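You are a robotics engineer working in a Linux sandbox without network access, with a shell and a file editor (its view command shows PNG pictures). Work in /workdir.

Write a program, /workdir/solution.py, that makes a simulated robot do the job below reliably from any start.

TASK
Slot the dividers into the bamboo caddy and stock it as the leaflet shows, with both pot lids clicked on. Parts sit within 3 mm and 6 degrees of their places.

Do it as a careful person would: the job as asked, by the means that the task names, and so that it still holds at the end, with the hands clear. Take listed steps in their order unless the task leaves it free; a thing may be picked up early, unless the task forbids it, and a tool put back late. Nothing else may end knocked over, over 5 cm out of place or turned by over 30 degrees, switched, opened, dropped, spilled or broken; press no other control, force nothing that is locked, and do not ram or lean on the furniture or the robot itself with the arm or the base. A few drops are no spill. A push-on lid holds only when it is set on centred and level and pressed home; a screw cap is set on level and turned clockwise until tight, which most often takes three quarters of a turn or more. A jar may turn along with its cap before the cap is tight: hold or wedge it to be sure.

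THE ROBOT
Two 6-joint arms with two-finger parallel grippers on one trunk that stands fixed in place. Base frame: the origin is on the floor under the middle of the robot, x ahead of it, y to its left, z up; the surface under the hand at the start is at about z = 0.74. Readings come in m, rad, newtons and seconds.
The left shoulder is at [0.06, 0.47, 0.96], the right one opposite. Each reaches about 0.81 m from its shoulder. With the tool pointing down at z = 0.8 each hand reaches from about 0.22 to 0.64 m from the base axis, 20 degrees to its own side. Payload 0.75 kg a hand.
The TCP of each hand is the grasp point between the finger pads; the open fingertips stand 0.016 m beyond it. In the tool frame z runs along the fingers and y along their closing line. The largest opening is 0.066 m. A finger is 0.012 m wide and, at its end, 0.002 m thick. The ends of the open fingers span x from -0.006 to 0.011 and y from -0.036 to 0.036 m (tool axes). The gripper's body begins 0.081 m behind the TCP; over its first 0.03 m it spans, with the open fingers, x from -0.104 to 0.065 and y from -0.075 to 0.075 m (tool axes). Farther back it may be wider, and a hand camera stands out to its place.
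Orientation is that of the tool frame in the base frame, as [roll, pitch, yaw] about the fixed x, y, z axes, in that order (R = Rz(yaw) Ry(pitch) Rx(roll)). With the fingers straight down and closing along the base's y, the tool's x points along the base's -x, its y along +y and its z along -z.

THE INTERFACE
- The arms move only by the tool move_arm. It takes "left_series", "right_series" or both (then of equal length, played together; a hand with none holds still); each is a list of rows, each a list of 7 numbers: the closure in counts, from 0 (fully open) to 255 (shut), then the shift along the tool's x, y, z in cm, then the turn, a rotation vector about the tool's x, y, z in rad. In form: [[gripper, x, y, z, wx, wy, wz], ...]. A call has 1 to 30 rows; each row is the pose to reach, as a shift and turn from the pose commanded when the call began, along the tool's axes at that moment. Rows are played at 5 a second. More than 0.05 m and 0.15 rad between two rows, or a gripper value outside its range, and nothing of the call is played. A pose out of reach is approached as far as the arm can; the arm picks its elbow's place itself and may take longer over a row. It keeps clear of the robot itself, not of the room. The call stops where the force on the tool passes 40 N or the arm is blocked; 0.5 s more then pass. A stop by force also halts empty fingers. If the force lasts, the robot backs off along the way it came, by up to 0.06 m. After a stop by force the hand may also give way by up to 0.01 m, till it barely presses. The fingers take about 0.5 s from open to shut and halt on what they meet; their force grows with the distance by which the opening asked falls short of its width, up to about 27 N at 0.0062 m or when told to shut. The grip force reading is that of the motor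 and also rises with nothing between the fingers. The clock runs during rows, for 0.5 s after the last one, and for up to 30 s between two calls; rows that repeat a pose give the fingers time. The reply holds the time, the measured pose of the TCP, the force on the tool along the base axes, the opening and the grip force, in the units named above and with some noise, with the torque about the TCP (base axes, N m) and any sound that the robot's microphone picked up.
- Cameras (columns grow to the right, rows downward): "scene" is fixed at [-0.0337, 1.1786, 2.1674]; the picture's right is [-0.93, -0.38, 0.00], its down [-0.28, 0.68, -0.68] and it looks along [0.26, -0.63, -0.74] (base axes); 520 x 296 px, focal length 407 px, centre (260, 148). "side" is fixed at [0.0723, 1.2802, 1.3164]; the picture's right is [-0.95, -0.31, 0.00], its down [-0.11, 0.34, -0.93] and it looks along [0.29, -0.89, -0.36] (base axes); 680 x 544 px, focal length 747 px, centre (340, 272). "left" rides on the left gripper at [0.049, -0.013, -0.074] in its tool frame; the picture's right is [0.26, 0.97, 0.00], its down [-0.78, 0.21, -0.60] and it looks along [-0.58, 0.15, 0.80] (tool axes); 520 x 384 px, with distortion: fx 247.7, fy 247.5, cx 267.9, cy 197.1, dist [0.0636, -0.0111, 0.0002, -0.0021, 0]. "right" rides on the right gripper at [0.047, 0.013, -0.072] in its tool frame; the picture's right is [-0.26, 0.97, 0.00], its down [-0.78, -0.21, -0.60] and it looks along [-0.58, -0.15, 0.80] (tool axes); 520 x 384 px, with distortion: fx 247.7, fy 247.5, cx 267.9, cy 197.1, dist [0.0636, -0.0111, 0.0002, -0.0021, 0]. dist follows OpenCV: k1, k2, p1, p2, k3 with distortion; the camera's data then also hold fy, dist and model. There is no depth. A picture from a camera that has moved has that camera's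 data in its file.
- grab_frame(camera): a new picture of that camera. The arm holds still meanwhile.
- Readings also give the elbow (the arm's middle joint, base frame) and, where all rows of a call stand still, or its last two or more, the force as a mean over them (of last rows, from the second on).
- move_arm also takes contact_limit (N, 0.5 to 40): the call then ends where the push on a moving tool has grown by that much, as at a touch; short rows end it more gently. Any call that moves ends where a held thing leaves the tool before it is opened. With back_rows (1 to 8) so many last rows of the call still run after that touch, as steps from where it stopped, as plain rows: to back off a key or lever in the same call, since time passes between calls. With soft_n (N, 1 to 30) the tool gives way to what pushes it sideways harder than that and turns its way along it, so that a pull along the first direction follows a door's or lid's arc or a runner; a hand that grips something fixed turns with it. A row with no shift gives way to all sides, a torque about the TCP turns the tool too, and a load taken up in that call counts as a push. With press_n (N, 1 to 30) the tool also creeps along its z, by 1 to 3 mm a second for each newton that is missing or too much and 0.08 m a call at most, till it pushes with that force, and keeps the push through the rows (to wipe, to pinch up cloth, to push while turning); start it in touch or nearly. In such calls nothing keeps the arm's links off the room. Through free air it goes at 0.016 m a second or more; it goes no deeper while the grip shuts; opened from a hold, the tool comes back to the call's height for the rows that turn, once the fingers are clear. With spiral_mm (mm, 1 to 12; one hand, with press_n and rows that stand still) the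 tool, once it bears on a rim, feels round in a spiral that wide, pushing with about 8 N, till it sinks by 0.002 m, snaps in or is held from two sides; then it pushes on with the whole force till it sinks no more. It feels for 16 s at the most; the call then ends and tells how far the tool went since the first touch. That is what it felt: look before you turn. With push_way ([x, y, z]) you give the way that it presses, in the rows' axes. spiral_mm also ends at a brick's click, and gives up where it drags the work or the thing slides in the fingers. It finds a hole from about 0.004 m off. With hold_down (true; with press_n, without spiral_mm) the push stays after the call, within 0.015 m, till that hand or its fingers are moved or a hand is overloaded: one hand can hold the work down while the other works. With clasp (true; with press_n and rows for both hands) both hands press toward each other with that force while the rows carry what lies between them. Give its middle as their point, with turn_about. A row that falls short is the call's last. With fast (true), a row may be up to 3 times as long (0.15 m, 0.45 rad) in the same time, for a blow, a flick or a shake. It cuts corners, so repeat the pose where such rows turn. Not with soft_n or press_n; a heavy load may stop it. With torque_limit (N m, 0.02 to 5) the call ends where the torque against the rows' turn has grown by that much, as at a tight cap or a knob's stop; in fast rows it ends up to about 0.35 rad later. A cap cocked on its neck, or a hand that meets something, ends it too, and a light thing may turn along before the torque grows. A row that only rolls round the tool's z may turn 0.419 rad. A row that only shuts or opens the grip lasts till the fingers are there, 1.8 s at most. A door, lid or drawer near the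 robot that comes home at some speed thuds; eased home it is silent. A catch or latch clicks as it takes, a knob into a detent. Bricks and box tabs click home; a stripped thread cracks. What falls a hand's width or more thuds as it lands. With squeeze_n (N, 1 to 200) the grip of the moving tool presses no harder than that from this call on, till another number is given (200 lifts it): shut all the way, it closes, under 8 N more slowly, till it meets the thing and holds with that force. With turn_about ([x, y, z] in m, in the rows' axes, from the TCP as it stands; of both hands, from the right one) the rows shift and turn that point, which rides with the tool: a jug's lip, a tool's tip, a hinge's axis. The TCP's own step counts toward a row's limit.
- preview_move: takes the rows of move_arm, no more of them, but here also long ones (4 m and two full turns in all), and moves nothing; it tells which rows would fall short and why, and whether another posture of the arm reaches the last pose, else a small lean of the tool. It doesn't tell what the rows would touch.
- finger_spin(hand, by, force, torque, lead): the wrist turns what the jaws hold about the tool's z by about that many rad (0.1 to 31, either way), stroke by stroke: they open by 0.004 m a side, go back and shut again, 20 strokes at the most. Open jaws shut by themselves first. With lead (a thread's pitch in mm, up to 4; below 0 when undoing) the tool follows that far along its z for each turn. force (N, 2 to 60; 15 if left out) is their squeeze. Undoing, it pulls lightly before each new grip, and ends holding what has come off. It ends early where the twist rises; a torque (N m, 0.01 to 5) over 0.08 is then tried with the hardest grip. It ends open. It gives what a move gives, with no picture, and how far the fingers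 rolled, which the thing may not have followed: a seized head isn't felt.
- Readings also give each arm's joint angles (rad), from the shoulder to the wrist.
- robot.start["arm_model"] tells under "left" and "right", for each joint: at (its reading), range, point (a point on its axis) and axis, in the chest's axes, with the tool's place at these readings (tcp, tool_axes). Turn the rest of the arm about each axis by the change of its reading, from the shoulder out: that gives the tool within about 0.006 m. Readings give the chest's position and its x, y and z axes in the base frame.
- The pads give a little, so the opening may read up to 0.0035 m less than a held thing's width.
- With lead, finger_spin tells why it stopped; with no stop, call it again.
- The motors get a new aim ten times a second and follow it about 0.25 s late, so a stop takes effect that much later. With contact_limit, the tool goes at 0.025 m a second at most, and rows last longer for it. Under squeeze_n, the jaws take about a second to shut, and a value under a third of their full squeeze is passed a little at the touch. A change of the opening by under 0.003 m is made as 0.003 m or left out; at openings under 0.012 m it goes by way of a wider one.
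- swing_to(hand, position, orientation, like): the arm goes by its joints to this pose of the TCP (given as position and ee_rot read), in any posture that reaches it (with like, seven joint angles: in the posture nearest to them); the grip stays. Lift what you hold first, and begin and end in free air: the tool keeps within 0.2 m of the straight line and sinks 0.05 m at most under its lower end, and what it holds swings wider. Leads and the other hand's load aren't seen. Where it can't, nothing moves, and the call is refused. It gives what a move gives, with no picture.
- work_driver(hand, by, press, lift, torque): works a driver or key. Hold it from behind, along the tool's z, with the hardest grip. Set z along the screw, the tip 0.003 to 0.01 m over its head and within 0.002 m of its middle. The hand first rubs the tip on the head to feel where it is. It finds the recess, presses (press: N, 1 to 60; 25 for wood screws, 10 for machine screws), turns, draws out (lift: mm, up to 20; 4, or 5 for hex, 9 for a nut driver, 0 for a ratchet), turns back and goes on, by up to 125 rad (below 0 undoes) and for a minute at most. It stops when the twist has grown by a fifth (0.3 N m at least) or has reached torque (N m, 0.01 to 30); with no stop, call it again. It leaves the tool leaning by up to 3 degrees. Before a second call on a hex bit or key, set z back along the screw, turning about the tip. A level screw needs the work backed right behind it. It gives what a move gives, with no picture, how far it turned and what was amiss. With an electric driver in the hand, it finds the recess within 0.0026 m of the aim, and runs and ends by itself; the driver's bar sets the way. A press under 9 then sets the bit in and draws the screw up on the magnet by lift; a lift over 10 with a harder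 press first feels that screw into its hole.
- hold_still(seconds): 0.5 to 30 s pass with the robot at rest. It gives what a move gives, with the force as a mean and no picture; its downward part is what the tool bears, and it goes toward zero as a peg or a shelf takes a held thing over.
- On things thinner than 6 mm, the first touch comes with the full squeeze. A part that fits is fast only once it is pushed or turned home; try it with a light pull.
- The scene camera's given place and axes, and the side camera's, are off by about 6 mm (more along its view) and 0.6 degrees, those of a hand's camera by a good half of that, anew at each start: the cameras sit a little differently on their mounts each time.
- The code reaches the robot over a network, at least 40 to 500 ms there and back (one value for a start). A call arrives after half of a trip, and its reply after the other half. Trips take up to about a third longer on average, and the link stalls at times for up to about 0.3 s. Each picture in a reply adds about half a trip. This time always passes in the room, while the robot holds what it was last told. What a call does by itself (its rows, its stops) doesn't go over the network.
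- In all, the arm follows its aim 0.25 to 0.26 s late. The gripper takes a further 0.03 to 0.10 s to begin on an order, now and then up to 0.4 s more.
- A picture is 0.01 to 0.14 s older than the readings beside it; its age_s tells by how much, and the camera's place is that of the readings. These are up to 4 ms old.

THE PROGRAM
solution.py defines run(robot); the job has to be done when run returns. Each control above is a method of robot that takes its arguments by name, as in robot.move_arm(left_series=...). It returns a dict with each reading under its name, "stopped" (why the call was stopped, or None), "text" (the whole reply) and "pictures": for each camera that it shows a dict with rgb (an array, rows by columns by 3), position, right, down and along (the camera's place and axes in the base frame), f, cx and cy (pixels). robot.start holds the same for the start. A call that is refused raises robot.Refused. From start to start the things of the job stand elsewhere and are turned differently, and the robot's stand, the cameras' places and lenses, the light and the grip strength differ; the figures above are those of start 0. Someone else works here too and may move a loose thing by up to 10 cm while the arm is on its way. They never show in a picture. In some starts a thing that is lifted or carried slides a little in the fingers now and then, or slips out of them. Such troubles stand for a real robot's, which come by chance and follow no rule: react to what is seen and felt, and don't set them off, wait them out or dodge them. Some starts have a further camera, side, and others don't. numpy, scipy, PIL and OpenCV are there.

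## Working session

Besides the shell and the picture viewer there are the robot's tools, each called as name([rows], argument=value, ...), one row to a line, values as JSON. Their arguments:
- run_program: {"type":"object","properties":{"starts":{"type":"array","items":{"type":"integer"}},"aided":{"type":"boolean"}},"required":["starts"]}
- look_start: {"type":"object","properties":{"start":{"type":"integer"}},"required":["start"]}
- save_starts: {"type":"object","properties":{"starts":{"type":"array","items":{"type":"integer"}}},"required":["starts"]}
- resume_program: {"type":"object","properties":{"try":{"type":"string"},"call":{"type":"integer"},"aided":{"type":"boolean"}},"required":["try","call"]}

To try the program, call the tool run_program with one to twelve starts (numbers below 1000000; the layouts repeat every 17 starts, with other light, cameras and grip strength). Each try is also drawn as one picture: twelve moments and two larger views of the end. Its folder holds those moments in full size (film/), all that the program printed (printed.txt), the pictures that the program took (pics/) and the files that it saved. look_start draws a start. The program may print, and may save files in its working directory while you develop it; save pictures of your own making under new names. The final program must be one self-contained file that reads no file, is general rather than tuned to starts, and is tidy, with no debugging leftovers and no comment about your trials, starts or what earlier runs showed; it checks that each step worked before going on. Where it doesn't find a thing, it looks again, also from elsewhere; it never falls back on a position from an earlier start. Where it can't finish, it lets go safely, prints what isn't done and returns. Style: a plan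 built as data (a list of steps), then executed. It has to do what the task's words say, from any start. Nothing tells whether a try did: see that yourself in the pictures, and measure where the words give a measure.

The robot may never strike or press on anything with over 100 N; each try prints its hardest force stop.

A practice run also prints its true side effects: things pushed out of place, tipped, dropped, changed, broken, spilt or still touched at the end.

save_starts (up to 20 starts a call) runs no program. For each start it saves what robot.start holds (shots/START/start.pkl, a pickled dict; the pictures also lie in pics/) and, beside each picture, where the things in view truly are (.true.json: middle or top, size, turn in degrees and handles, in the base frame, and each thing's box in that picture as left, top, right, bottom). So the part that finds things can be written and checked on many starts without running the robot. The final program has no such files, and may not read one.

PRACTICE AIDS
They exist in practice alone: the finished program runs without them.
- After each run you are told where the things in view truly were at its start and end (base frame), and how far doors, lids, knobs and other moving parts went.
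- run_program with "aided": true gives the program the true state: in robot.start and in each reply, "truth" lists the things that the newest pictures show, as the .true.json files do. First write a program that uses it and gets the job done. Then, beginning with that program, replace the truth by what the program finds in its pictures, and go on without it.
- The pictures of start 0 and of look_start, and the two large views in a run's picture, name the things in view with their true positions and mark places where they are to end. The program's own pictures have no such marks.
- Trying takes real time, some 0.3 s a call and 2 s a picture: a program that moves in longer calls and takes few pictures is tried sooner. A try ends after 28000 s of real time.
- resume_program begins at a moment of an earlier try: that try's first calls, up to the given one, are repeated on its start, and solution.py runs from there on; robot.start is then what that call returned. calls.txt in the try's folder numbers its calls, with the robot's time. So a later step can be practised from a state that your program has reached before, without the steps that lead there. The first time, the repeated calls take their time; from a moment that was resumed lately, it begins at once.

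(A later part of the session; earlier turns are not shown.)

```bash
cd /workdir && cat src/c_vision.py
```

```text
# ---------------------------------------------------------------- pictures

OPPONENT = np.array([[1, 1, 1], [1, -1, 0], [0.5, 0.5, -1]], np.float32).T * np.float32([1 / 3, 1, 1])
GRID = 4 * MM
GRID_X, GRID_Y = np.meshgrid(np.arange(0.1, 0.95, GRID), np.arange(-0.72, 0.72, GRID))


def tones(rgb):
    """Brightness and two hue values, all logarithmic and zero for the table."""
    return np.log((np.maximum(rgb, 0) + 0.08) / 1.08).astype(np.float32) @ OPPONENT


def hue_gap(seen, expected, noise):
    """Squared difference of hue and saturation, in units of what light and noise do to them."""
    strength = length(expected[..., 1:])
    way = unit(expected[..., 1:] + 1e-6)
    gap = seen[..., 1:] - expected[..., 1:]
    paler = (gap * way).sum(-1) / (noise + 0.18 * strength)
    other = (gap[..., 0] * way[..., 1] - gap[..., 1] * way[..., 0]) / (noise + 0.03 * strength)
    return paler ** 2 + other ** 2


def camera_pose(picture):
    axes = np.array([picture["right"], picture["down"], picture["along"]]).T
    return frame(picture["position"], Rotation.from_matrix(axes).as_rotvec())


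class View:
    """A hand camera's picture, freed from distortion and scaled to the table's colour."""

    def __init__(self, side, picture, mount, opening, blinds):
        self.side, self.mount, self.blinds = side, mount, blinds
        self.hand = Thing("fingers", "fingers", "hand", fingers(round(opening / MM, 1)), base=np.eye(4), carrier=side)
        camera = camera_pose(picture)
        self.joints = backward(side, camera @ inverse(mount))
        self.lens = np.array([[picture["f"], 0, picture["cx"] - 0.5],
                              [0, picture.get("fy", picture["f"]), picture["cy"] - 0.5], [0, 0, 1]])
        self.size = picture["rgb"].shape[1::-1]
        maps = cv2.initUndistortRectifyMap(self.lens, np.array(picture.get("dist", np.zeros(5)), float), None,
                                           self.lens, self.size, cv2.CV_32FC1)
        self.rgb = cv2.remap(picture["rgb"].astype(np.float32), *maps, cv2.INTER_CUBIC)
        self.framed = cv2.erode(cv2.remap(np.ones(self.size[::-1], np.uint8), *maps, cv2.INTER_NEAREST),
                                np.ones((5, 5)), borderValue=0) > 0
        self.clear = self.framed & ~self.outline(self.hand.shape, inverse(mount), margin=8)
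        self.rgb /= self.table_colour(camera)

    def project(self, points):
        image = points @ self.lens.T
        return image[..., :2] / np.maximum(image[..., 2:], 1e-3)

    def rays(self, pixels):
        return np.concatenate([pixels, np.ones(pixels.shape[:-1] + (1,))], -1) @ inverse(self.lens).T

    def outline(self, shape, pose, margin):
        """The pixels that a shape covers, at a pose in the camera's frame."""
        mask = np.zeros(self.size[::-1], np.uint8)
        for solid in shape.solids:
            points = place(pose, solid.edges[:, 0])
            points = points[points[:, Z] > 4 * MM]
            if len(points) > 2:
                cv2.fillConvexPoly(mask, cv2.convexHull(self.project(points).astype(np.int32)), 1)
        return cv2.dilate(mask, np.ones((2 * margin + 1,) * 2)) > 0

    def sample(self, image, pixels):
        pixels = pixels.astype(np.float32)
        return cv2.remap(image.astype(np.float32), pixels[..., 0], pixels[..., 1], cv2.INTER_LINEAR)

    def table_colour(self, camera):
        """The median of the grey pixels where the table should be."""
        rows, columns = np.nonzero(self.clear[::4, ::4])
        rays = self.rays(4 * np.stack([columns, rows], -1)) @ camera[:3, :3].T
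        spots = camera[:3, 3] + rays * (TABLE_Z - camera[Z, 3]) / np.minimum(rays[:, Z:], -1e-3)
        rgb = self.rgb[4 * rows, 4 * columns]
        grey = (np.ptp(rgb, axis=1) < 0.25 * rgb.max(1)) & (rgb.max(1) > 45)
        on_top = grey & (np.abs(spots[:, :2] - (0.45, 0)) < (0.22, 0.58)).all(1)
        return np.median(rgb[on_top if on_top.sum() > 100 else grey if grey.any() else ...], 0)

    def likeness(self, colour):
        """How much each pixel looks like a colour, from 0 to 1; print is whatever is brighter or more colourful than the table."""
        seen = tones(cv2.GaussianBlur(self.rgb, (0, 0), 0.8))
        if colour == "print":
            return np.clip((np.maximum(seen[..., 0], length(seen[..., 1:])) - 0.08) / 0.11, 0, 1)
        expected = tones(np.array(COLOURS[colour]))
        brighter = seen[..., 0] - expected[0]
        odd = np.maximum(brighter - 0.15, -brighter - (0.35 if colour == "white" else 0.7)).clip(0) / 0.08
        return np.exp(-0.25 * (hue_gap(seen, expected, 0.014) + odd ** 2)).astype(np.float32)

    def from_above(self, image, camera, height, fine=1):
        """An image of this view laid onto the level grid at a height, with so many pixels to a cell."""
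        pitch, first = GRID / fine, (1 / fine - 1) * GRID / 2
        cells = np.array([[pitch, 0, GRID_X.min() + first], [0, pitch, GRID_Y.min() + first], [0, 0, height], [0, 0, 1]])
        return cv2.warpPerspective(image.astype(np.float32), self.lens @ inverse(camera)[:3] @ cells,
                                   tuple(fine * n for n in GRID_X.shape[::-1]), flags=cv2.INTER_LINEAR | cv2.WARP_INVERSE_MAP)


# --------------------------------------------------- what the robot believes

# Standard deviations: of an arm's model (offset, sag and wobble of the joints, the camera's mount) ...
JOINT_OFFSET = np.array([1, 1, 1, 4, 4, 4]) * DEG
JOINT_SAG = np.array([0, 1.5, 1.5, 3, 3, 3]) * DEG
JOINT_WOBBLE = np.array([0.06, 0.06, 0.06, 0.12, 0.12, 0.12]) * DEG
MOUNT_ERROR = np.array([3 * MM, 3 * MM, 6 * MM, 0.2 * DEG, 0.2 * DEG, 0.35 * DEG])


def spread(flat, height, lean, yaw):
    """Standard deviations of a pose, from mm and degrees."""
    return np.array([flat * MM, flat * MM, height * MM, lean * DEG, lean * DEG, yaw * DEG])


# ... and of what one picture tells about a thing that is NEAR, however many edges it shows.
PICTURE_ERROR = spread(0.15, 0.3, 0.2, 0.1)
NEAR = 0.2
TRIALS = np.random.default_rng(0).normal(size=(3000, 6))
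SIDE_STEP = 2
TELLING = np.array([0.15, 1, 1])  # brightness tells less about an edge than hue does
SEEN = 0.4
ROUND = ("bottle", "pot", "closed pot", "lid")


@dataclass(eq=False)
class Thing:
    name: str
    kind: str
    colour: str
    shape: Shape
    slot: slice = None      # its error's place in the filter's state
    base: np.ndarray = None  # its pose in its carrier's frame; None until it is found
    carrier: object = None   # None for the table, a side for that hand, or another thing
    last: np.ndarray = None  # its pose when it was lost


class Edges:
    """The visible edges of one thing in one picture, and the picture's own edges near them."""

    def __init__(self, view, thing, poses, up, doubt):
        pose = poses[thing]
        local = thing.shape.edges
        point = place(pose, local[:, 0])
        step, first, second = np.moveaxis(local[:, 1:] @ pose[:3, :3].T, 1, 0)
        front = [(normal * point).sum(1) < 0 for normal in (first, second)]
        pixel = view.project(point)
        tangent = view.project(point + step) - pixel
        keep = (front[0] != front[1]) | (front[0] & front[1] & ((first * second).sum(1) < 0.6))
        keep &= (point[:, Z] > 0.02) & (pixel > 0).all(1) & (pixel < np.array(view.size) - 1).all(1)
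        keep &= np.arange(len(point)) * 0.618034 % 1 < length(tangent) / 4
        if thing.kind == "fingers":
            keep &= local[:, 0, Z] > -0.02
        elif thing.carrier not in SIDES:
            keep &= local[:, 0, Z] > 3 * MM
        local, point, pixel, tangent = local[keep, 0], point[keep], pixel[keep], unit(tangent[keep])
        across = tangent[:, ::-1] * (1, -1)

        offsets = np.array([0, -SIDE_STEP, SIDE_STEP])[:, None, None]
        depth, colour = self.render(view.rays(pixel + offsets * across).reshape(-1, 3), poses, up)
        depth, expected = depth.reshape(3, -1), tones(colour).reshape(3, -1, 3)[1:]
        keep = (depth[0] > point[:, Z] - 1.5 * MM) & (depth.min(0) > point[:, Z] - 0.02)
        keep &= length(expected[1] - expected[0]) > 0.12
        keep &= view.framed[pixel[:, 1].astype(int), pixel[:, 0].astype(int)]
        local, point, pixel, tangent, across = (a[keep] for a in (local, point, pixel, tangent, across))
        self.count = len(point)
        if not self.count:
            return

        pull = across * np.diag(view.lens)[:2] / point[:, Z:]
        pull = np.column_stack([pull, -(pull * point[:, :2]).sum(1) / point[:, Z]]) @ pose[:3, :3]
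        self.slopes = np.hstack([pull, np.cross(local, pull)])
        self.doubt = np.sqrt(np.einsum("ni,ij,nj->n", self.slopes, doubt, self.slopes))
        self.pixel, self.across = pixel, across
        self.search(view, pixel, tangent, across, expected[:, keep], fickle=thing.colour in ("black", "walnut"))

    @staticmethod
    def render(rays, poses, up):
        """Depth and shaded colour along the camera's rays."""
        depth, colour = np.full(len(rays), np.inf), np.ones(rays.shape)
        for thing, pose in poses.items():
            back = inverse(pose)
            hit, paint, normal = thing.shape.cast(back[:3, 3], rays @ back[:3, :3].T)
            nearer = hit < depth
            depth[nearer] = hit[nearer]
            shade = 0.72 + 0.28 * normal[nearer] @ back[:3, :3] @ up if thing.kind != "fingers" else np.ones(nearer.sum())
            colour[nearer] = paint[nearer] * shade[:, None]
        return depth, colour

    def search(self, view, pixel, tangent, across, expected, fickle):
        """Find the steps in colour across each edge, and rate them against the expected colours.

        A fickle thing may look brighter or darker than its background, as gloss and shade have it.
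        """
        reach = int(min(55, 3 * self.doubt.max() + 3)) + SIDE_STEP + 1
        steps = np.arange(-reach, reach + 1)
        lines = pixel[:, None] + steps[:, None] * across[:, None]
        profile = np.mean([view.sample(view.rgb, lines + k * tangent[:, None]) for k in (-1.5, 0, 1.5)], 0)
        change = length(gaussian_filter1d(profile @ OPPONENT, 0.8, axis=1, order=1) * (1, 1.3, 1.3))
        inner = np.arange(SIDE_STEP + 1, len(steps) - SIDE_STEP - 1)
        before, peak, after = (change[:, inner + k] for k in (-1, 0, 1))
        self.offsets = steps[inner] + np.clip((before - after) / (2 * (before - 2 * peak + after) - 1e-9), -0.5, 0.5)
        seen = [tones(profile[:, inner + k]) for k in (-SIDE_STEP, SIDE_STEP)]
        expected = expected[:, :, None]
        contrast, wanted = seen[1] - seen[0], expected[1] - expected[0]
        agreement = (contrast * wanted) @ TELLING / (wanted ** 2 @ TELLING)
        if fickle:
            agreement = np.maximum(agreement, -0.7 * agreement)
        self.quality = ((peak >= before) & (peak > after) & (peak > 0.012)) * np.clip(2.5 * agreement, 0, 1)
        self.quality *= np.exp(-0.12 * (hue_gap(seen[0], expected[0], 0.06) + hue_gap(seen[1], expected[1], 0.06)))
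        too_dark = np.maximum(expected[0], expected[1])[..., 0] - np.maximum(seen[0], seen[1])[..., 0]
        self.quality *= np.clip((1.4 - too_dark) / 0.3, 0, 1)
        self.distinct = (length(wanted[..., 1:]) > 0.1) | (np.abs(wanted[..., 0]) > 0.4)

    def best_guess(self, doubt):
        """The shift, out of many within the doubt, that lays most edges on edges of the picture."""
        blur = max(1.0, 0.2 * np.median(self.doubt))
        worth = blur * 2.5 * gaussian_filter1d(self.quality * np.where(self.distinct, 1, 1 / blur ** 2), blur, axis=1)
        worth = np.pad(np.minimum(worth, 0.7), ((0, 0), (1, 1)))
        shifts = 1.2 * TRIALS @ np.linalg.cholesky(doubt + 1e-12 * np.eye(6)).T
        columns = np.clip(np.round(shifts @ self.slopes.T).astype(int) + worth.shape[1] // 2, 0, worth.shape[1] - 1)
        return shifts[(worth[np.arange(self.count), columns].mean(1) - 0.004 * length(TRIALS) ** 2).argmax()]

    def match(self, shift, narrowing):
        """Information and pull on the thing's pose, from the edges near where a shift would put it."""
        width = np.clip(self.doubt * narrowing, 0.7, 12)[:, None]
        weight = self.quality * np.exp(-0.5 * ((self.offsets - (self.slopes @ shift)[:, None]) / width) ** 2)
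        weight *= np.where(self.distinct, 1, np.minimum(1, (1.2 / width) ** 2))
        self.support = np.average(weight.sum(1) > 0.15, weights=np.where(self.distinct[:, 0], 1, 0.4))
        weight /= (weight.sum(1, keepdims=True) + 0.25) * (1.5 * width) ** 2
        self.weight = weight
        return self.slopes.T @ (self.slopes * weight.sum(1)[:, None]), self.slopes.T @ (weight * self.offsets).sum(1)


class World:
    """The filter: poses of the things, and how each arm truly stands for given readings."""

    def __init__(self, things):
        self.things = things
        arm = np.concatenate([JOINT_OFFSET, JOINT_SAG, JOINT_WOBBLE, MOUNT_ERROR])
        self.arm_slot = {side: np.arange(24).reshape(4, 6) + 24 * i for i, side in enumerate(SIDES)}
        for i, thing in enumerate(things):
            thing.slot = slice(48 + 6 * i, 54 + 6 * i)
        self.cov = np.diag(np.concatenate([arm, arm, np.zeros(6 * len(things))]) ** 2)
        self.state = np.zeros(len(self.cov))
        self.joints = {side: np.zeros(6) for side in SIDES}
        self.pictured, self.openings = dict(self.joints), dict.fromkeys(SIDES, 0.0)

    def joint_error(self, side, joints, state=None):
        """What has to be added to the joints' readings."""
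        state = self.state if state is None else state
        offset, sag, wobble, _ = np.moveaxis(state[..., self.arm_slot[side]], -2, 0)
        heights = (forward(side, joints[..., None, :] + 0.01 * np.eye(7, 6)) @ (-0.02, 0, -0.09, 1))[..., Z]
        return offset + wobble + sag * (heights[..., 6:] - heights[..., :6]) / 0.01

    def tool(self, side, joints=None, state=None):
        joints = self.joints[side] if joints is None else joints
        return forward(side, joints + self.joint_error(side, joints, state))

    def joints_for(self, side, tool):
        """The readings at which a hand truly has a pose."""
        joints = backward(side, tool)
        return joints - self.joint_error(side, joints - self.joint_error(side, joints))

    def camera(self, view, state=None):
        state = self.state if state is None else state
        return self.tool(view.side, view.joints, state) @ view.mount @ nudge(state[..., self.arm_slot[view.side][3]])

    def local(self, thing, state=None):
        """A thing's pose in its carrier's frame."""
        state = self.state if state is None else state
        return thing.base if thing.slot is None else thing.base @ nudge(state[..., thing.slot])

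    def pose(self, thing, view=None, state=None):
        own = self.local(thing, state)
        if thing.carrier in SIDES:
            return self.tool(thing.carrier, view.joints if view and view.side == thing.carrier else None, state) @ own
        return own if thing.carrier is None else self.pose(thing.carrier, view, state) @ own

    def place_on(self, carrier, pose):
        """A pose in the base frame, from one on a thing or on the table."""
        return pose if carrier is None else self.pose(carrier) @ pose

    def knows(self, thing):
        return thing.base is not None and (not isinstance(thing.carrier, Thing) or self.knows(thing.carrier))

    def found(self):
        return [thing for thing in self.things if self.knows(thing)]

    def riders(self, thing):
        """What stands in or on a thing, directly or not."""
        direct = [other for other in self.things if other.carrier is thing and other.base is not None]
        return direct + [rider for other in direct for rider in self.riders(other)]

    def blinds(self, side):
        """The parts of the robot that may be in a hand's way or view: its platform and the other hand."""
        other = OTHER[side]
        return [Thing("robot", "robot", "hand", shape, base=pose) for shape, pose in (
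            (PLATFORM, on_table(0, 0)), (HAND_BODY, self.tool(other)),
            (fingers(round(self.openings[other] / MM)), self.tool(other)))]

    def scene(self, view, state=None):
        """Everything that a picture may show, with its pose in the camera's frame."""
        back = inverse(self.camera(view, state))
        return {thing: back @ self.pose(thing, view, state) for thing in self.found() + [view.hand] + view.blinds}

    def shows(self, view, thing, points):
        """The pixels of some points of a thing, and which of them nothing hides."""
        poses = self.scene(view)
        points = place(poses[thing], points)
        pixels = view.project(points)
        seen = (points[:, Z] > 0.02) & (view.sample(view.framed, pixels[None])[0] > 0.99)
        depth, _ = Edges.render(view.rays(pixels[seen]), poses, np.zeros(3))
        seen[seen] = depth > points[seen, Z] - 2 * MM
        return pixels, seen

    def put(self, thing, pose, doubt, carrier=None, axes=np.eye(4)):
        """Start the belief about a thing afresh, from a pose in the base frame."""
        holder = np.eye(4) if carrier is None else self.tool(carrier) if carrier in SIDES else self.pose(carrier)
        thing.base, thing.carrier = inverse(holder) @ pose, carrier
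        self.state[thing.slot] = self.cov[thing.slot] = self.cov[:, thing.slot] = 0
        self.loosen(thing, doubt, axes)

    def lose(self, thing):
        """Give up the belief about a thing, but remember where it was."""
        thing.last, thing.base, thing.carrier = self.pose(thing), None, None

    def turn(self, thing, angle):
        """Count a symmetric thing's yaw from another side of it."""
        change = np.eye(len(self.state))
        change[thing.slot, thing.slot] = block_diag(*[about(Z, -angle)[:3, :3]] * 2)
        thing.base, self.state, self.cov = thing.base @ about(Z, angle), change @ self.state, change @ self.cov @ change.T

    def loosen(self, thing, doubt, axes=np.eye(4)):
        """Add to the doubt about a thing's pose, along and about some axes given in its own frame."""
        steps = step_of(axes @ nudge(1e-3 * np.diag(doubt)) @ inverse(axes)) * 1e3
        steps[:, 5] *= thing.kind not in ROUND
        self.cov[thing.slot, thing.slot] += steps.T @ steps

    def arrive(self, view):
        """The wobble of the last picture fades as the joints move on."""
        wobble = self.arm_slot[view.side][2]
        left = np.exp(-length(view.joints - self.pictured[view.side]) / 0.5)
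        self.pictured[view.side] = view.joints
        self.state[wobble] *= left
        self.cov[wobble] *= left
        self.cov[:, wobble] *= left
        self.cov[wobble, wobble] += (1 - left ** 2) * JOINT_WOBBLE ** 2

    def linearised(self, view, things):
        """How the things' poses, as the camera sees them, change with the state."""
        states = self.state + 1e-5 * np.eye(len(self.state) + 1, len(self.state))
        back = inverse(self.camera(view, states))
        poses = [back @ self.pose(thing, view, states) for thing in things]
        return np.vstack([step_of(inverse(pose[-1]) @ pose[:-1]).T / 1e-5 for pose in poses])

    def update(self, slopes, information, pull, slack):
        """Fold in a measurement of poses in the camera's frame, given in information form."""
        shared = self.cov @ slopes.T
        gain = shared @ inverse(np.eye(len(slopes)) + information @ (slopes @ shared + slack))
        self.state += gain @ pull
        self.cov -= gain @ information @ shared.T
        self.cov = (self.cov + self.cov.T) / 2

    def find_fingers(self, views):
        """Learn a camera's mount from the fingers, which alone stay put in all its pictures."""
        blend = copy.copy(views[0])
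        blend.rgb = np.median([view.rgb for view in views], 0)
        hand, slot = blend.hand, self.arm_slot[blend.side][3]
        for _ in range(2):
            self.cov[np.ix_(slot, slot)] = np.diag(MOUNT_ERROR ** 2)
            support = self.measure(blend, [hand]).get(hand, 0)
        return support

    def measure(self, view, things):
        """Fit things to a picture's edges. Gives the share of edges found, for each thing in view."""
        self.arrive(view)
        support = {}
        while things:
            edges, measurement = self.fit(view, things)
            support.update({thing: found.support for thing, found in edges.items()})
            things = [thing for thing in edges if support[thing] >= SEEN]
            if things and len(things) == len(edges):
                self.update(*measurement)
                break
        return support

    def refit(self, view, thing, support, doubt, axes=np.eye(4)):
        """Fit a thing again as if it had jumped, and keep that if it explains the picture clearly better."""
        before = self.state.copy(), self.cov.copy()
        self.loosen(thing, doubt, axes)
        again = self.measure(view, [thing]).get(thing, 0)
        if again > max(support + 0.12, SEEN):
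            return again
        self.state, self.cov = before
        return support

    def fit(self, view, things):
        """Pull the things' edges onto the picture's, within an ever narrower band."""
        state, edges, measurement = self.state, {}, None
        slopes = dict(zip(things, np.split(self.linearised(view, things), len(things))))
        doubts = {thing: slopes[thing] @ self.cov @ slopes[thing].T for thing in things}
        for narrowings in (np.geomspace(0.4, 0.15, 6), np.geomspace(0.25, 0.04, 10), np.geomspace(0.06, 0.01, 6)):
            poses, up = self.scene(view, state), self.camera(view, state)[Z, :3]
            edges = {thing: Edges(view, thing, poses, up, doubts[thing]) for thing in things}
            edges = {thing: found for thing, found in edges.items() if found.count >= 15}
            if not edges:
                break
            stacked = np.vstack([slopes[thing] for thing in edges])
            slack = np.diag(np.concatenate([PICTURE_ERROR * max(1, length(poses[thing][:3, 3]) / NEAR) for thing in edges]) ** 2)
            prior = stacked @ self.cov @ stacked.T + slack
            start = stacked @ (state - self.state)
            shift = start if measurement else np.concatenate([edges[thing].best_guess(doubts[thing]) for thing in edges])
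            for narrowing in narrowings:
                parts = [found.match(own, narrowing)
                         for found, own in zip(edges.values(), (shift - start).reshape(-1, 6))]
                information = block_diag(*[part[0] for part in parts])
                pull = np.concatenate([part[1] for part in parts]) + information @ start
                push = np.linalg.solve(np.eye(len(prior)) + information @ prior, pull)
                shift = prior @ push
            state = self.state + self.cov @ stacked.T @ push
            measurement = stacked, information, pull, slack
        return edges, measurement


def make_things():
    things = [Thing("caddy", "caddy", "bamboo", CADDY), Thing("leaflet", "leaflet", "print", LEAFLET)]
    for rest, shape, divider, slots in (("long", LONG_REST, LONG_DIVIDER, {"": 0}),
                                        ("short", SHORT_REST, SHORT_DIVIDER, {" 1": -1, " 2": 0, " 3": 1})):
        holder = Thing(f"{rest} rest", "rest", "walnut", shape)
        things += [holder] + [Thing(f"{rest} divider{number}", "divider", "walnut", divider, carrier=holder,
                                    base=frame((0, slot * REST_PITCH * MM, REST_FLOOR * MM)))
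                              for number, slot in slots.items()]
    things += [Thing(name, "bottle", colour, bottle(colour)) for name, colour in
               (("shampoo", "blue"), ("conditioner", "yellow"), ("shower gel", "green"), ("lotion", "pink"))]
    things += [Thing(name, "box", colour, carton(colour)) for name, colour in
               (("shower cap box", "purple"), ("bath cube box", "orange"))]
    things += [Thing(name, "pot", colour, pot(colour)) for name, colour in (("swab pot", "white"), ("pad pot", "black"))]
    return things + [Thing(f"lid {i}", "lid", "beech", LID) for i in (1, 2)]
```

```bash
cd /workdir && cat src/d_search.py src/e_arm.py
```

```text
# ---------------------------------------------------------- finding things

ON_TABLE = spread(4, 0.2, 0.05, 4)
SEATED = spread(2.5, 1.5, 1, 3)
IN_REST = np.array([2 * MM, 0.4 * MM, 0.2 * MM, 2 * DEG, 0.1 * DEG, 0.3 * DEG])
YAW_PERIOD = {"box": 90, "divider": 180, "rest": 180, "caddy": 180}


def coverage(world, view, height):
    """How well a picture shows each cell of the level grid at a height."""
    camera = world.camera(view)
    clear = view.framed.copy()
    for blind in [view.hand] + view.blinds:
        clear &= ~view.outline(blind.shape, inverse(camera) @ world.pose(blind, view), margin=4)
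    away = np.dstack([GRID_X, GRID_Y, np.full(GRID_X.shape, height)]) - camera[:3, 3]
    return view.from_above(clear, camera, height) * (away @ camera[:3, Z] > 0.03) * np.minimum(0.25 / length(away), 1) ** 3


def colour_layers(world, colour, views, heights):
    """For each cell of the level grid at each height, how far the pictures agree that it has the colour."""
    layers = np.zeros((2,) + GRID_X.shape + (len(heights),), np.float32)
    for view in views:
        likeness = view.likeness(colour)
        for level, height in enumerate(TABLE_Z + heights):
            weight = coverage(world, view, height)
            layers[..., level] += (view.from_above(likeness, world.camera(view), height) - 0.4) * weight, weight
    return layers[0] / (layers[1] + 0.03)


def rim_scores(world, shape, views):
    """For each cell of the level grid, how clearly the pictures show a pot's round rim about it."""
    height, lines, weights = TABLE_Z + RIM * MM, 0, 0.03
    for view in views:
        laid = view.from_above(tones(view.rgb)[..., 0], world.camera(view), height, fine=3)
        slope = cv2.Scharr(laid, -1, 1, 0) + 1j * cv2.Scharr(laid, -1, 0, 1)
        line = (slope ** 2 / (np.abs(slope) ** 2 + 1)).reshape(len(GRID_X), 3, -1, 3).mean((1, 3))
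        weight = coverage(world, view, height)
        lines, weights = lines + line * weight, weights + weight
    steps = np.arange(-7, 8) * GRID
    spoke = steps + 1j * steps[:, None]
    ring = np.exp(-0.5 * ((np.abs(spoke) - shape.high[X] + MM) / (2 * MM)) ** 2)
    ring = ring / ring.sum() * np.exp(2j * np.angle(spoke))
    return sum(cv2.filter2D(part(lines / weights), -1, part(ring)) for part in (np.real, np.imag))


def stencil(world, thing, heights, yaw):
    """Weights that count a thing's cross sections for it and the band round them against it."""
    parts = world.riders(thing) if thing.kind == "rest" else []
    cells = int(max(part.shape.radius for part in parts + [thing]) / GRID) + 6
    steps = np.arange(-cells, cells + 1) * GRID
    points = np.stack(np.meshgrid(steps, steps, heights), -1) @ about(Z, yaw)[:3, :3]
    gap = np.min([thing.shape.distance(points)] + [p.shape.distance(place(inverse(p.base), points)) for p in parts], 0)
    if thing.kind == "caddy":
        gap = (np.abs(points[..., :2]) - thing.shape.high[:2]).max(-1)
    inside, band = np.clip(0.5 - gap / GRID, 0, 1), (gap > 4 * MM) & (gap < 16 * MM)
    if thing.kind == "leaflet":
        beside, behind = np.abs(points[..., X]) - thing.shape.high[X], points[..., Y] - thing.shape.low[Y]
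        inside = (beside < 0) * (behind > 0) * np.exp(-behind / 0.15)
        band = ((np.abs(behind - 0.01) < 0.03) & (beside < 0.05) & (inside == 0)) * np.where(beside > 0, 2, 1)
    return (inside / inside.sum() - band / band.sum()).astype(np.float32)


def shape_scores(world, thing, views):
    """For each cell of the level grid, how well a thing's colour fills its shape there, and at which yaw."""
    top = 0.042 if thing.kind == "rest" and world.riders(thing) else min(thing.shape.height, 0.09)
    heights = top * np.array([0.2, 0.45, 0.7, 0.92])
    yaws = np.arange(0, YAW_PERIOD.get(thing.kind, 1), 4 if thing.shape.radius > 0.05 else 10) * DEG
    if thing.kind == "leaflet":
        heights, yaws = np.zeros(1), np.arange(-130, -50, 3) * DEG
    layers, scores = colour_layers(world, thing.colour, views, heights), []
    for yaw in yaws:
        weights = stencil(world, thing, heights, yaw)
        rim = len(weights) // 2
        scores.append(cv2.matchTemplate(np.pad(layers, ((rim, rim), (rim, rim), (0, 0))), weights, cv2.TM_CCORR))
    return np.max(scores, 0), yaws[np.argmax(scores, 0)]


def candidates(world, thing, views, around=None, reach=np.inf):
    """Free poses on the table at which the pictures may show a thing, the best first."""
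    if thing.colour == "black":
        scores, yaws = rim_scores(world, thing.shape, views), np.zeros(GRID_X.shape)
    else:
        scores, yaws = shape_scores(world, thing, views)
    cells = np.dstack([GRID_X, GRID_Y, np.full(GRID_X.shape, TABLE_Z)])
    free = length(cells[..., :2] - (0 if around is None else around[:2])) < reach
    free &= GRID_X > (0.55 if thing.kind == "leaflet" else 0.17)
    for other in world.found():
        if other.carrier is None:
            free &= (np.abs(place(inverse(world.pose(other)), cells)[..., :2]) > other.shape.high[:2] + 0.008).any(-1)
    for _ in range(4):
        cell = np.unravel_index((scores * free).argmax(), scores.shape)
        if scores[cell] * free[cell] < 0.08:
            return
        yield on_table(GRID_X[cell], GRID_Y[cell], yaws[cell])
        free &= length(cells - cells[cell]) > 0.025


def guess(world, thing, views):
    """Take the best candidate for a large thing as it is."""
    thing.base = None
    for pose in itertools.islice(candidates(world, thing, views), 1):
        world.put(thing, pose, ON_TABLE)


def clearest(world, things, views):
    """The pictures that show some things, those first that show most of them from nearest."""
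    def worth(view):
        share = np.mean([world.shows(view, thing, thing.shape.points[::3])[1].mean() for thing in things])
        return share / length(world.camera(view)[:3, 3] - world.pose(things[0])[:3, 3])
    worths = np.array([worth(view) for view in views])
    return [views[i] for i in np.argsort(-worths) if worths[i] > 0.25]


def confirm(world, thing, views, pose, doubt, carrier=None):
    """Believe that a thing, with whatever it carries, is about at a pose, if the pictures' edges bear that out."""
    before = world.state.copy(), world.cov.copy()
    if thing.last is not None:
        period = YAW_PERIOD.get(thing.kind, 1) * DEG
        pose = pose @ about(Z, period * np.round((yaw_of(thing.last) - yaw_of(pose)) / period))
    world.put(thing, pose, doubt, carrier)
    group = [thing] + world.riders(thing)
    supports = [np.mean(list(world.measure(view, group).values()) or [0]) for view in clearest(world, group, views)[:5]]
    if len(supports) >= 2 and np.median(supports) > 0.5:
        return True
    thing.base, thing.carrier = None, None
    world.state, world.cov = before
    return False


def identify(world, thing, views, around=None, reach=np.inf):
    """Find a thing on the table: the first candidate that is confirmed."""
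    return any(confirm(world, thing, views, pose, ON_TABLE) for pose in candidates(world, thing, views, around, reach))


def calibrate(world, caddy, views):
    """Learn both arms' errors from pictures of the caddy; the second pass starts from the first one's result."""
    fresh = world.cov.copy()
    for doubt in (spread(15, 0.3, 0.05, 4), spread(8, 0.3, 0.05, 2)):
        world.cov = fresh.copy()
        world.put(caddy, world.pose(caddy), doubt)
        supports = {side: [0] for side in SIDES}
        for view in clearest(world, [caddy], views):
            supports[view.side].append(world.measure(view, [caddy]).get(caddy, 0))
    return all(np.sum(np.array(own) > 0.6) >= 3 for own in supports.values())


def surface_tones(world, thing, points, normals, views):
    """The tones that each picture shows at points on a thing's surface, and how well it sees them."""
    seen, weights = [], []
    for view in views:
        pixels, visible = world.shows(view, thing, points)
        away = (inverse(world.pose(thing, view)) @ world.camera(view))[:3, 3] - points
        seen.append(tones(view.sample(view.rgb, pixels[None])[0]))
        weights.append(visible * np.maximum((unit(away) * normals).sum(1) - 0.15, 0) / length(away))
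    return np.array(seen), np.array(weights)


def plate_ahead(world, caddy, views):
    """Evidence that the caddy's dark plate, not plain bamboo, is on its -y side; below zero for +y."""
    x, side, z = combinations(np.arange(-30, 31, 6), (-1, 1), (20, 24, 30, 34))
    points = np.column_stack([x, 58.5 * side, z]) * MM
    seen, weights = surface_tones(world, caddy, points, np.outer(side, (0, 1, 0)), views)
    plate_like = np.clip((0.3 - seen[..., 2] - seen[..., 1] / 2) / 0.25, -1, 1)
    return (weights * plate_like * -side).sum() / len(points)


def print_azimuth(world, thing, views):
    """Where the print is on a bottle or pot, as an angle round its own axis; None if no picture shows it."""
    angles = np.arange(180) * 2 * DEG
    half, heights = (60 * DEG, (26, 34, 46, 54)) if thing.kind == "bottle" else (42 * DEG, (42, 44, 46, 30, 33, 36))
    angle, z = combinations(angles, np.array(heights) * MM)
    normals = np.column_stack([np.cos(angle), np.sin(angle), 0 * z])
    seen, weights = surface_tones(world, thing, normals * thing.shape.high[X] + np.outer(z, (0, 0, 1)), normals, views)
    seen, weights = seen.reshape(len(views), 180, -1, 3), weights.reshape(len(views), 180, -1) ** 4
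    if thing.kind == "bottle":
        body, label = tones(np.array([COLOURS[thing.colour], COLOURS["white"]]))[:, 1:]
        inked = np.clip((seen[..., 1:] - body) @ (label - body) / length(label - body) ** 2, 0, 1)
        inked, weights = (inked * weights).sum((0, 2)), weights.sum((0, 2))
    else:
        darker = seen[..., 3:, 0].mean(-1) - seen[..., :3, 0].mean(-1)
        inked = np.clip(darker / 0.12 if thing.colour == "white" else -darker / 0.25, -0.5, 1.5)
        inked, weights = (inked * weights.min(-1)).sum(0), weights.min(-1).sum(0)
    vote = (inked - 0.5 * weights) / (weights + 0.3)
    scores = (np.abs(wrap(angles[:, None] - angles)) <= half) @ vote
    return angles[scores.argmax()] if scores.max() > 3 else None

# -------------------------------------------------------------------- arms

STIFFNESS = np.array([43, 265, 227, 10.4, 37.5, 10.4])  # N m for each rad
DROOP = np.array([0, 0.3, 0.45, 0, 0, 0]) * DEG
FRICTION = np.array([0.15, 0.2, 0.48, 0.19, 0.22, 0.15]) * DEG
LOAD_FRICTION = np.array([0, 2.15, 0, 0, 0, 0]) * DEG   # for each metre of reach
LANDING = np.array([0.07, 0.07, 0.15, 0.17, 0.17, 0.17]) * DEG  # the scatter of where a joint comes to rest
RUN_UP = np.array([0.35, 0.4, 0.5, 0.7, 0.7, 0.7]) * DEG
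LEARNING = np.array([0.35, 0.6, 0.35, 0.3, 0.3, 0.3])
SMALLEST_MOVE = 0.015 * DEG
JOINT_CHOICES = np.array(list(itertools.product((0, 1), repeat=6)))[1:]
LIFTING_JOINT = 1
ROUGHLY = spread(1, 1.5, 1, 1)
FULL_OPENING = 66 * MM
PRESS_STEP = 3  # N


class Trouble(Exception):
    """Something went wrong that calls for another look and another try."""


def jacobian(side, joints, held):
    """How a frame that rides with the tool shifts and turns with each joint, in its own axes."""
    poses = forward(side, joints + 1e-4 * np.eye(7, 6)) @ held
    return step_of(inverse(poses[6]) @ poses[:6]).T / 1e-4


def sparing_move(slopes, offset):
    """A move that makes up for an offset of the joints. A joint at rest stays put, so few joints land best."""
    moves = -np.linalg.pinv(slopes * JOINT_CHOICES[:, None]) @ slopes @ offset * JOINT_CHOICES
    left_over = length((offset + moves) @ slopes.T)
    return moves[(6 * left_over ** 2 + JOINT_CHOICES @ length(slopes.T * LANDING[:, None]) ** 2).argmin()]


def densified(side, path, shift, turn):
    """A path of joint angles after its first point, in steps that move the tool so far at most."""
    rows = []
    for start, end in zip(path, path[1:]):
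        tools = forward(side, np.linspace(start, end, 9))
        steps = step_of(inverse(tools[:-1]) @ tools[1:])
        count = 8 * max(length(steps[:, :3]).max() / shift, length(steps[:, 3:]).max() / turn)
        rows += list(np.linspace(start, end, int(count) + 2)[1:])
    return np.array(rows)


class Arm:
    """One arm. It aims past its joints' droop and friction, and learns both as it moves."""

    def __init__(self, robot, side, world):
        self.robot, self.side, self.world = robot, side, world
        self.counts, self.way, self.learnt, self.biases = 0, np.zeros(6), np.zeros((2, 6)), [np.zeros(6)]
        self.snaps = 0
        self.read(robot.start)
        self.mount = inverse(self.reading) @ camera_pose(robot.start["pictures"][side])
        self.aim, self.anchored = self.joints - self.lag(self.joints, self.way), False

    def read(self, reply):
        turn = Rotation.from_euler("xyz", reply[f"{self.side}_ee_rot"]).as_rotvec()
        self.reading = frame(reply[f"{self.side}_position"], turn)
        self.joints = self.world.joints[self.side] = backward(self.side, self.reading @ nudge(np.median(self.biases, 0)))
        self.opening = self.world.openings[self.side] = reply[f"{self.side}_gripper_width"]
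        self.lift = reply[f"{self.side}_contact_force"][Z]

    def call(self, control, **arguments):
        """Use one of the robot's controls, and listen for a snap."""
        try:
            reply = getattr(self.robot, control)(**arguments)
        except self.robot.Refused as refusal:
            raise Trouble(f"the {self.side} arm refused: {refusal}") from refusal
        self.snaps += "snap" in reply["text"] or "click" in reply["text"]
        return reply

    def picture(self):
        """A new view. The camera's place in it is the finest reading of the hand, so the others are matched to it."""
        picture = self.call("grab_frame", camera=self.side)["pictures"][self.side]
        view = View(self.side, picture, self.mount, self.opening, self.world.blinds(self.side))
        self.biases.append(step_of(inverse(self.reading) @ forward(self.side, view.joints)))
        self.joints = self.world.joints[self.side] = view.joints
        return view

    def anchor(self):
        """Rows count from the last aim; in free air this makes sure of what that aim is."""
        tool = forward(self.side, self.aim)
        self.read(self.call("swing_to", hand=self.side, position=tool[:3, 3].tolist(),
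                            orientation=Rotation.from_matrix(tool[:3, :3]).as_euler("xyz").tolist(),
                            like=np.insert(self.aim, 2, 0).tolist()))
        self.anchored = True

    def lag(self, joints, way):
        """How far the joints rest from their aim, having last turned one way or the other."""
        loaded = LOAD_FRICTION * length((forward(self.side, joints)[:3, 3] - shoulder_of(self.side))[:2])
        return DROOP + loaded - way * (FRICTION + loaded) + np.where(way > 0, *self.learnt)

    def play(self, aims, **options):
        """Send aims for the joints as rows, and wait for the arm to rest."""
        aims = [*densified(self.side, [self.aim, *aims], 0.046, 0.14), aims[-1], aims[-1]]
        while aims:
            part, aims = aims[:20], aims[20:]
            rows = step_of(inverse(forward(self.side, self.aim)) @ forward(self.side, np.array(part))) * np.repeat([100, 1], 3)
            reply = self.call("move_arm", **{f"{self.side}_series": [[self.counts, *row] for row in rows.tolist()]}, **options)
            self.read(reply)
            self.aim = part[-1]
            if reply["stopped"]:
                self.aim, self.way, self.anchored = self.joints, np.zeros(6), False
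                raise Trouble(f"the {self.side} arm was stopped: {reply['stopped']}")

    def follow(self, path, pace, learn=True):
        """Move the joints through a path, by about pace metres a row; a joint with no way to go is left alone."""
        aims, reached, aim, moved = [], self.joints, self.aim, np.zeros(6, bool)
        for joints in densified(self.side, [self.joints, *path], pace, 3 * pace):
            moving = np.abs(joints - reached) > SMALLEST_MOVE
            self.way = np.where(moving, np.sign(joints - reached), self.way)
            aim = np.where(moving, joints - self.lag(joints, self.way), aim)
            reached, moved = np.where(moving, joints, reached), moved | moving
            aims.append(aim)
        self.play(aims)
        miss = np.clip(self.joints - reached, -DEG, DEG)
        self.learnt += learn * LEARNING * moved * miss * [self.way > 0, self.way < 0]

    def reach(self, pose, held, limits=ROUGHLY, pace=5 * MM, learn=True):
        """Take a frame that rides with the tool straight to a pose; limits tell what matters. Gives its miss."""
        here = self.world.tool(self.side) @ held
        step = step_of(inverse(here) @ pose)
        shares = np.linspace(0, 1, int(length(step[:3]) / 0.02) + 2)[1:, None]
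        path = self.world.joints_for(self.side, here @ nudge(shares * step) @ inverse(held))
        move = sparing_move(jacobian(self.side, path[-1], held) / limits[:, None], self.joints - path[-1])
        self.follow(np.where(move != 0, path + shares * (self.joints + move - path[-1]), self.joints), pace, learn)
        return step_of(inverse(pose) @ self.world.tool(self.side) @ held)

    def trim(self, pose, held, limits, hover):
        """Hover over a pose, so that a dip takes an upright frame that rides with the tool through it."""
        exact = self.world.joints_for(self.side, pose @ inverse(held))
        slopes = jacobian(self.side, exact, held)
        exact[LIFTING_JOINT] += hover / slopes[Z, LIFTING_JOINT]
        swerve = slopes[:, LIFTING_JOINT] / slopes[Z, LIFTING_JOINT] * (np.arange(6) != Z)
        slopes = (slopes - np.outer(swerve, slopes[Z])) / limits[:, None]
        for tries in range(14):
            if length(slopes @ (self.joints - exact)) < 1.1 + 0.05 * tries:
                return
            move = sparing_move(slopes, self.joints - exact)
            run_up = self.joints + move + RUN_UP * np.sign(slopes[Z] + 1e-9) * (move != 0)
            self.follow([run_up, run_up, self.joints + move], 1.5 * MM)

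    def dip(self, depth, held):
        """Lower an upright frame that rides with the tool, by the shoulder alone."""
        turn = -depth / jacobian(self.side, self.joints, held)[Z, LIFTING_JOINT]
        self.follow([self.joints + turn * np.eye(6)[LIFTING_JOINT]], 2 * MM, learn=False)

    def press(self, held, force):
        """Push an upright frame straight down, up to a force or till something snaps, and ease off again."""
        aim, joints, snaps = self.aim, self.joints, self.snaps
        slopes = jacobian(self.side, joints, held)
        for _ in range(20):
            drift = slopes @ (self.joints - joints) * (np.arange(6) != Z)
            self.play([self.aim - PRESS_STEP * slopes[Z] / STIFFNESS - 0.5 * np.linalg.solve(slopes, drift)])
            if self.snaps > snaps or self.lift > force:
                break
        self.play([aim])

    def set_fingers(self, opening, squeeze=200):
        self.counts = int(round(255 * np.clip(1 - opening / FULL_OPENING, 0, 1)))
        self.play([self.aim] * 3, squeeze_n=squeeze)
```

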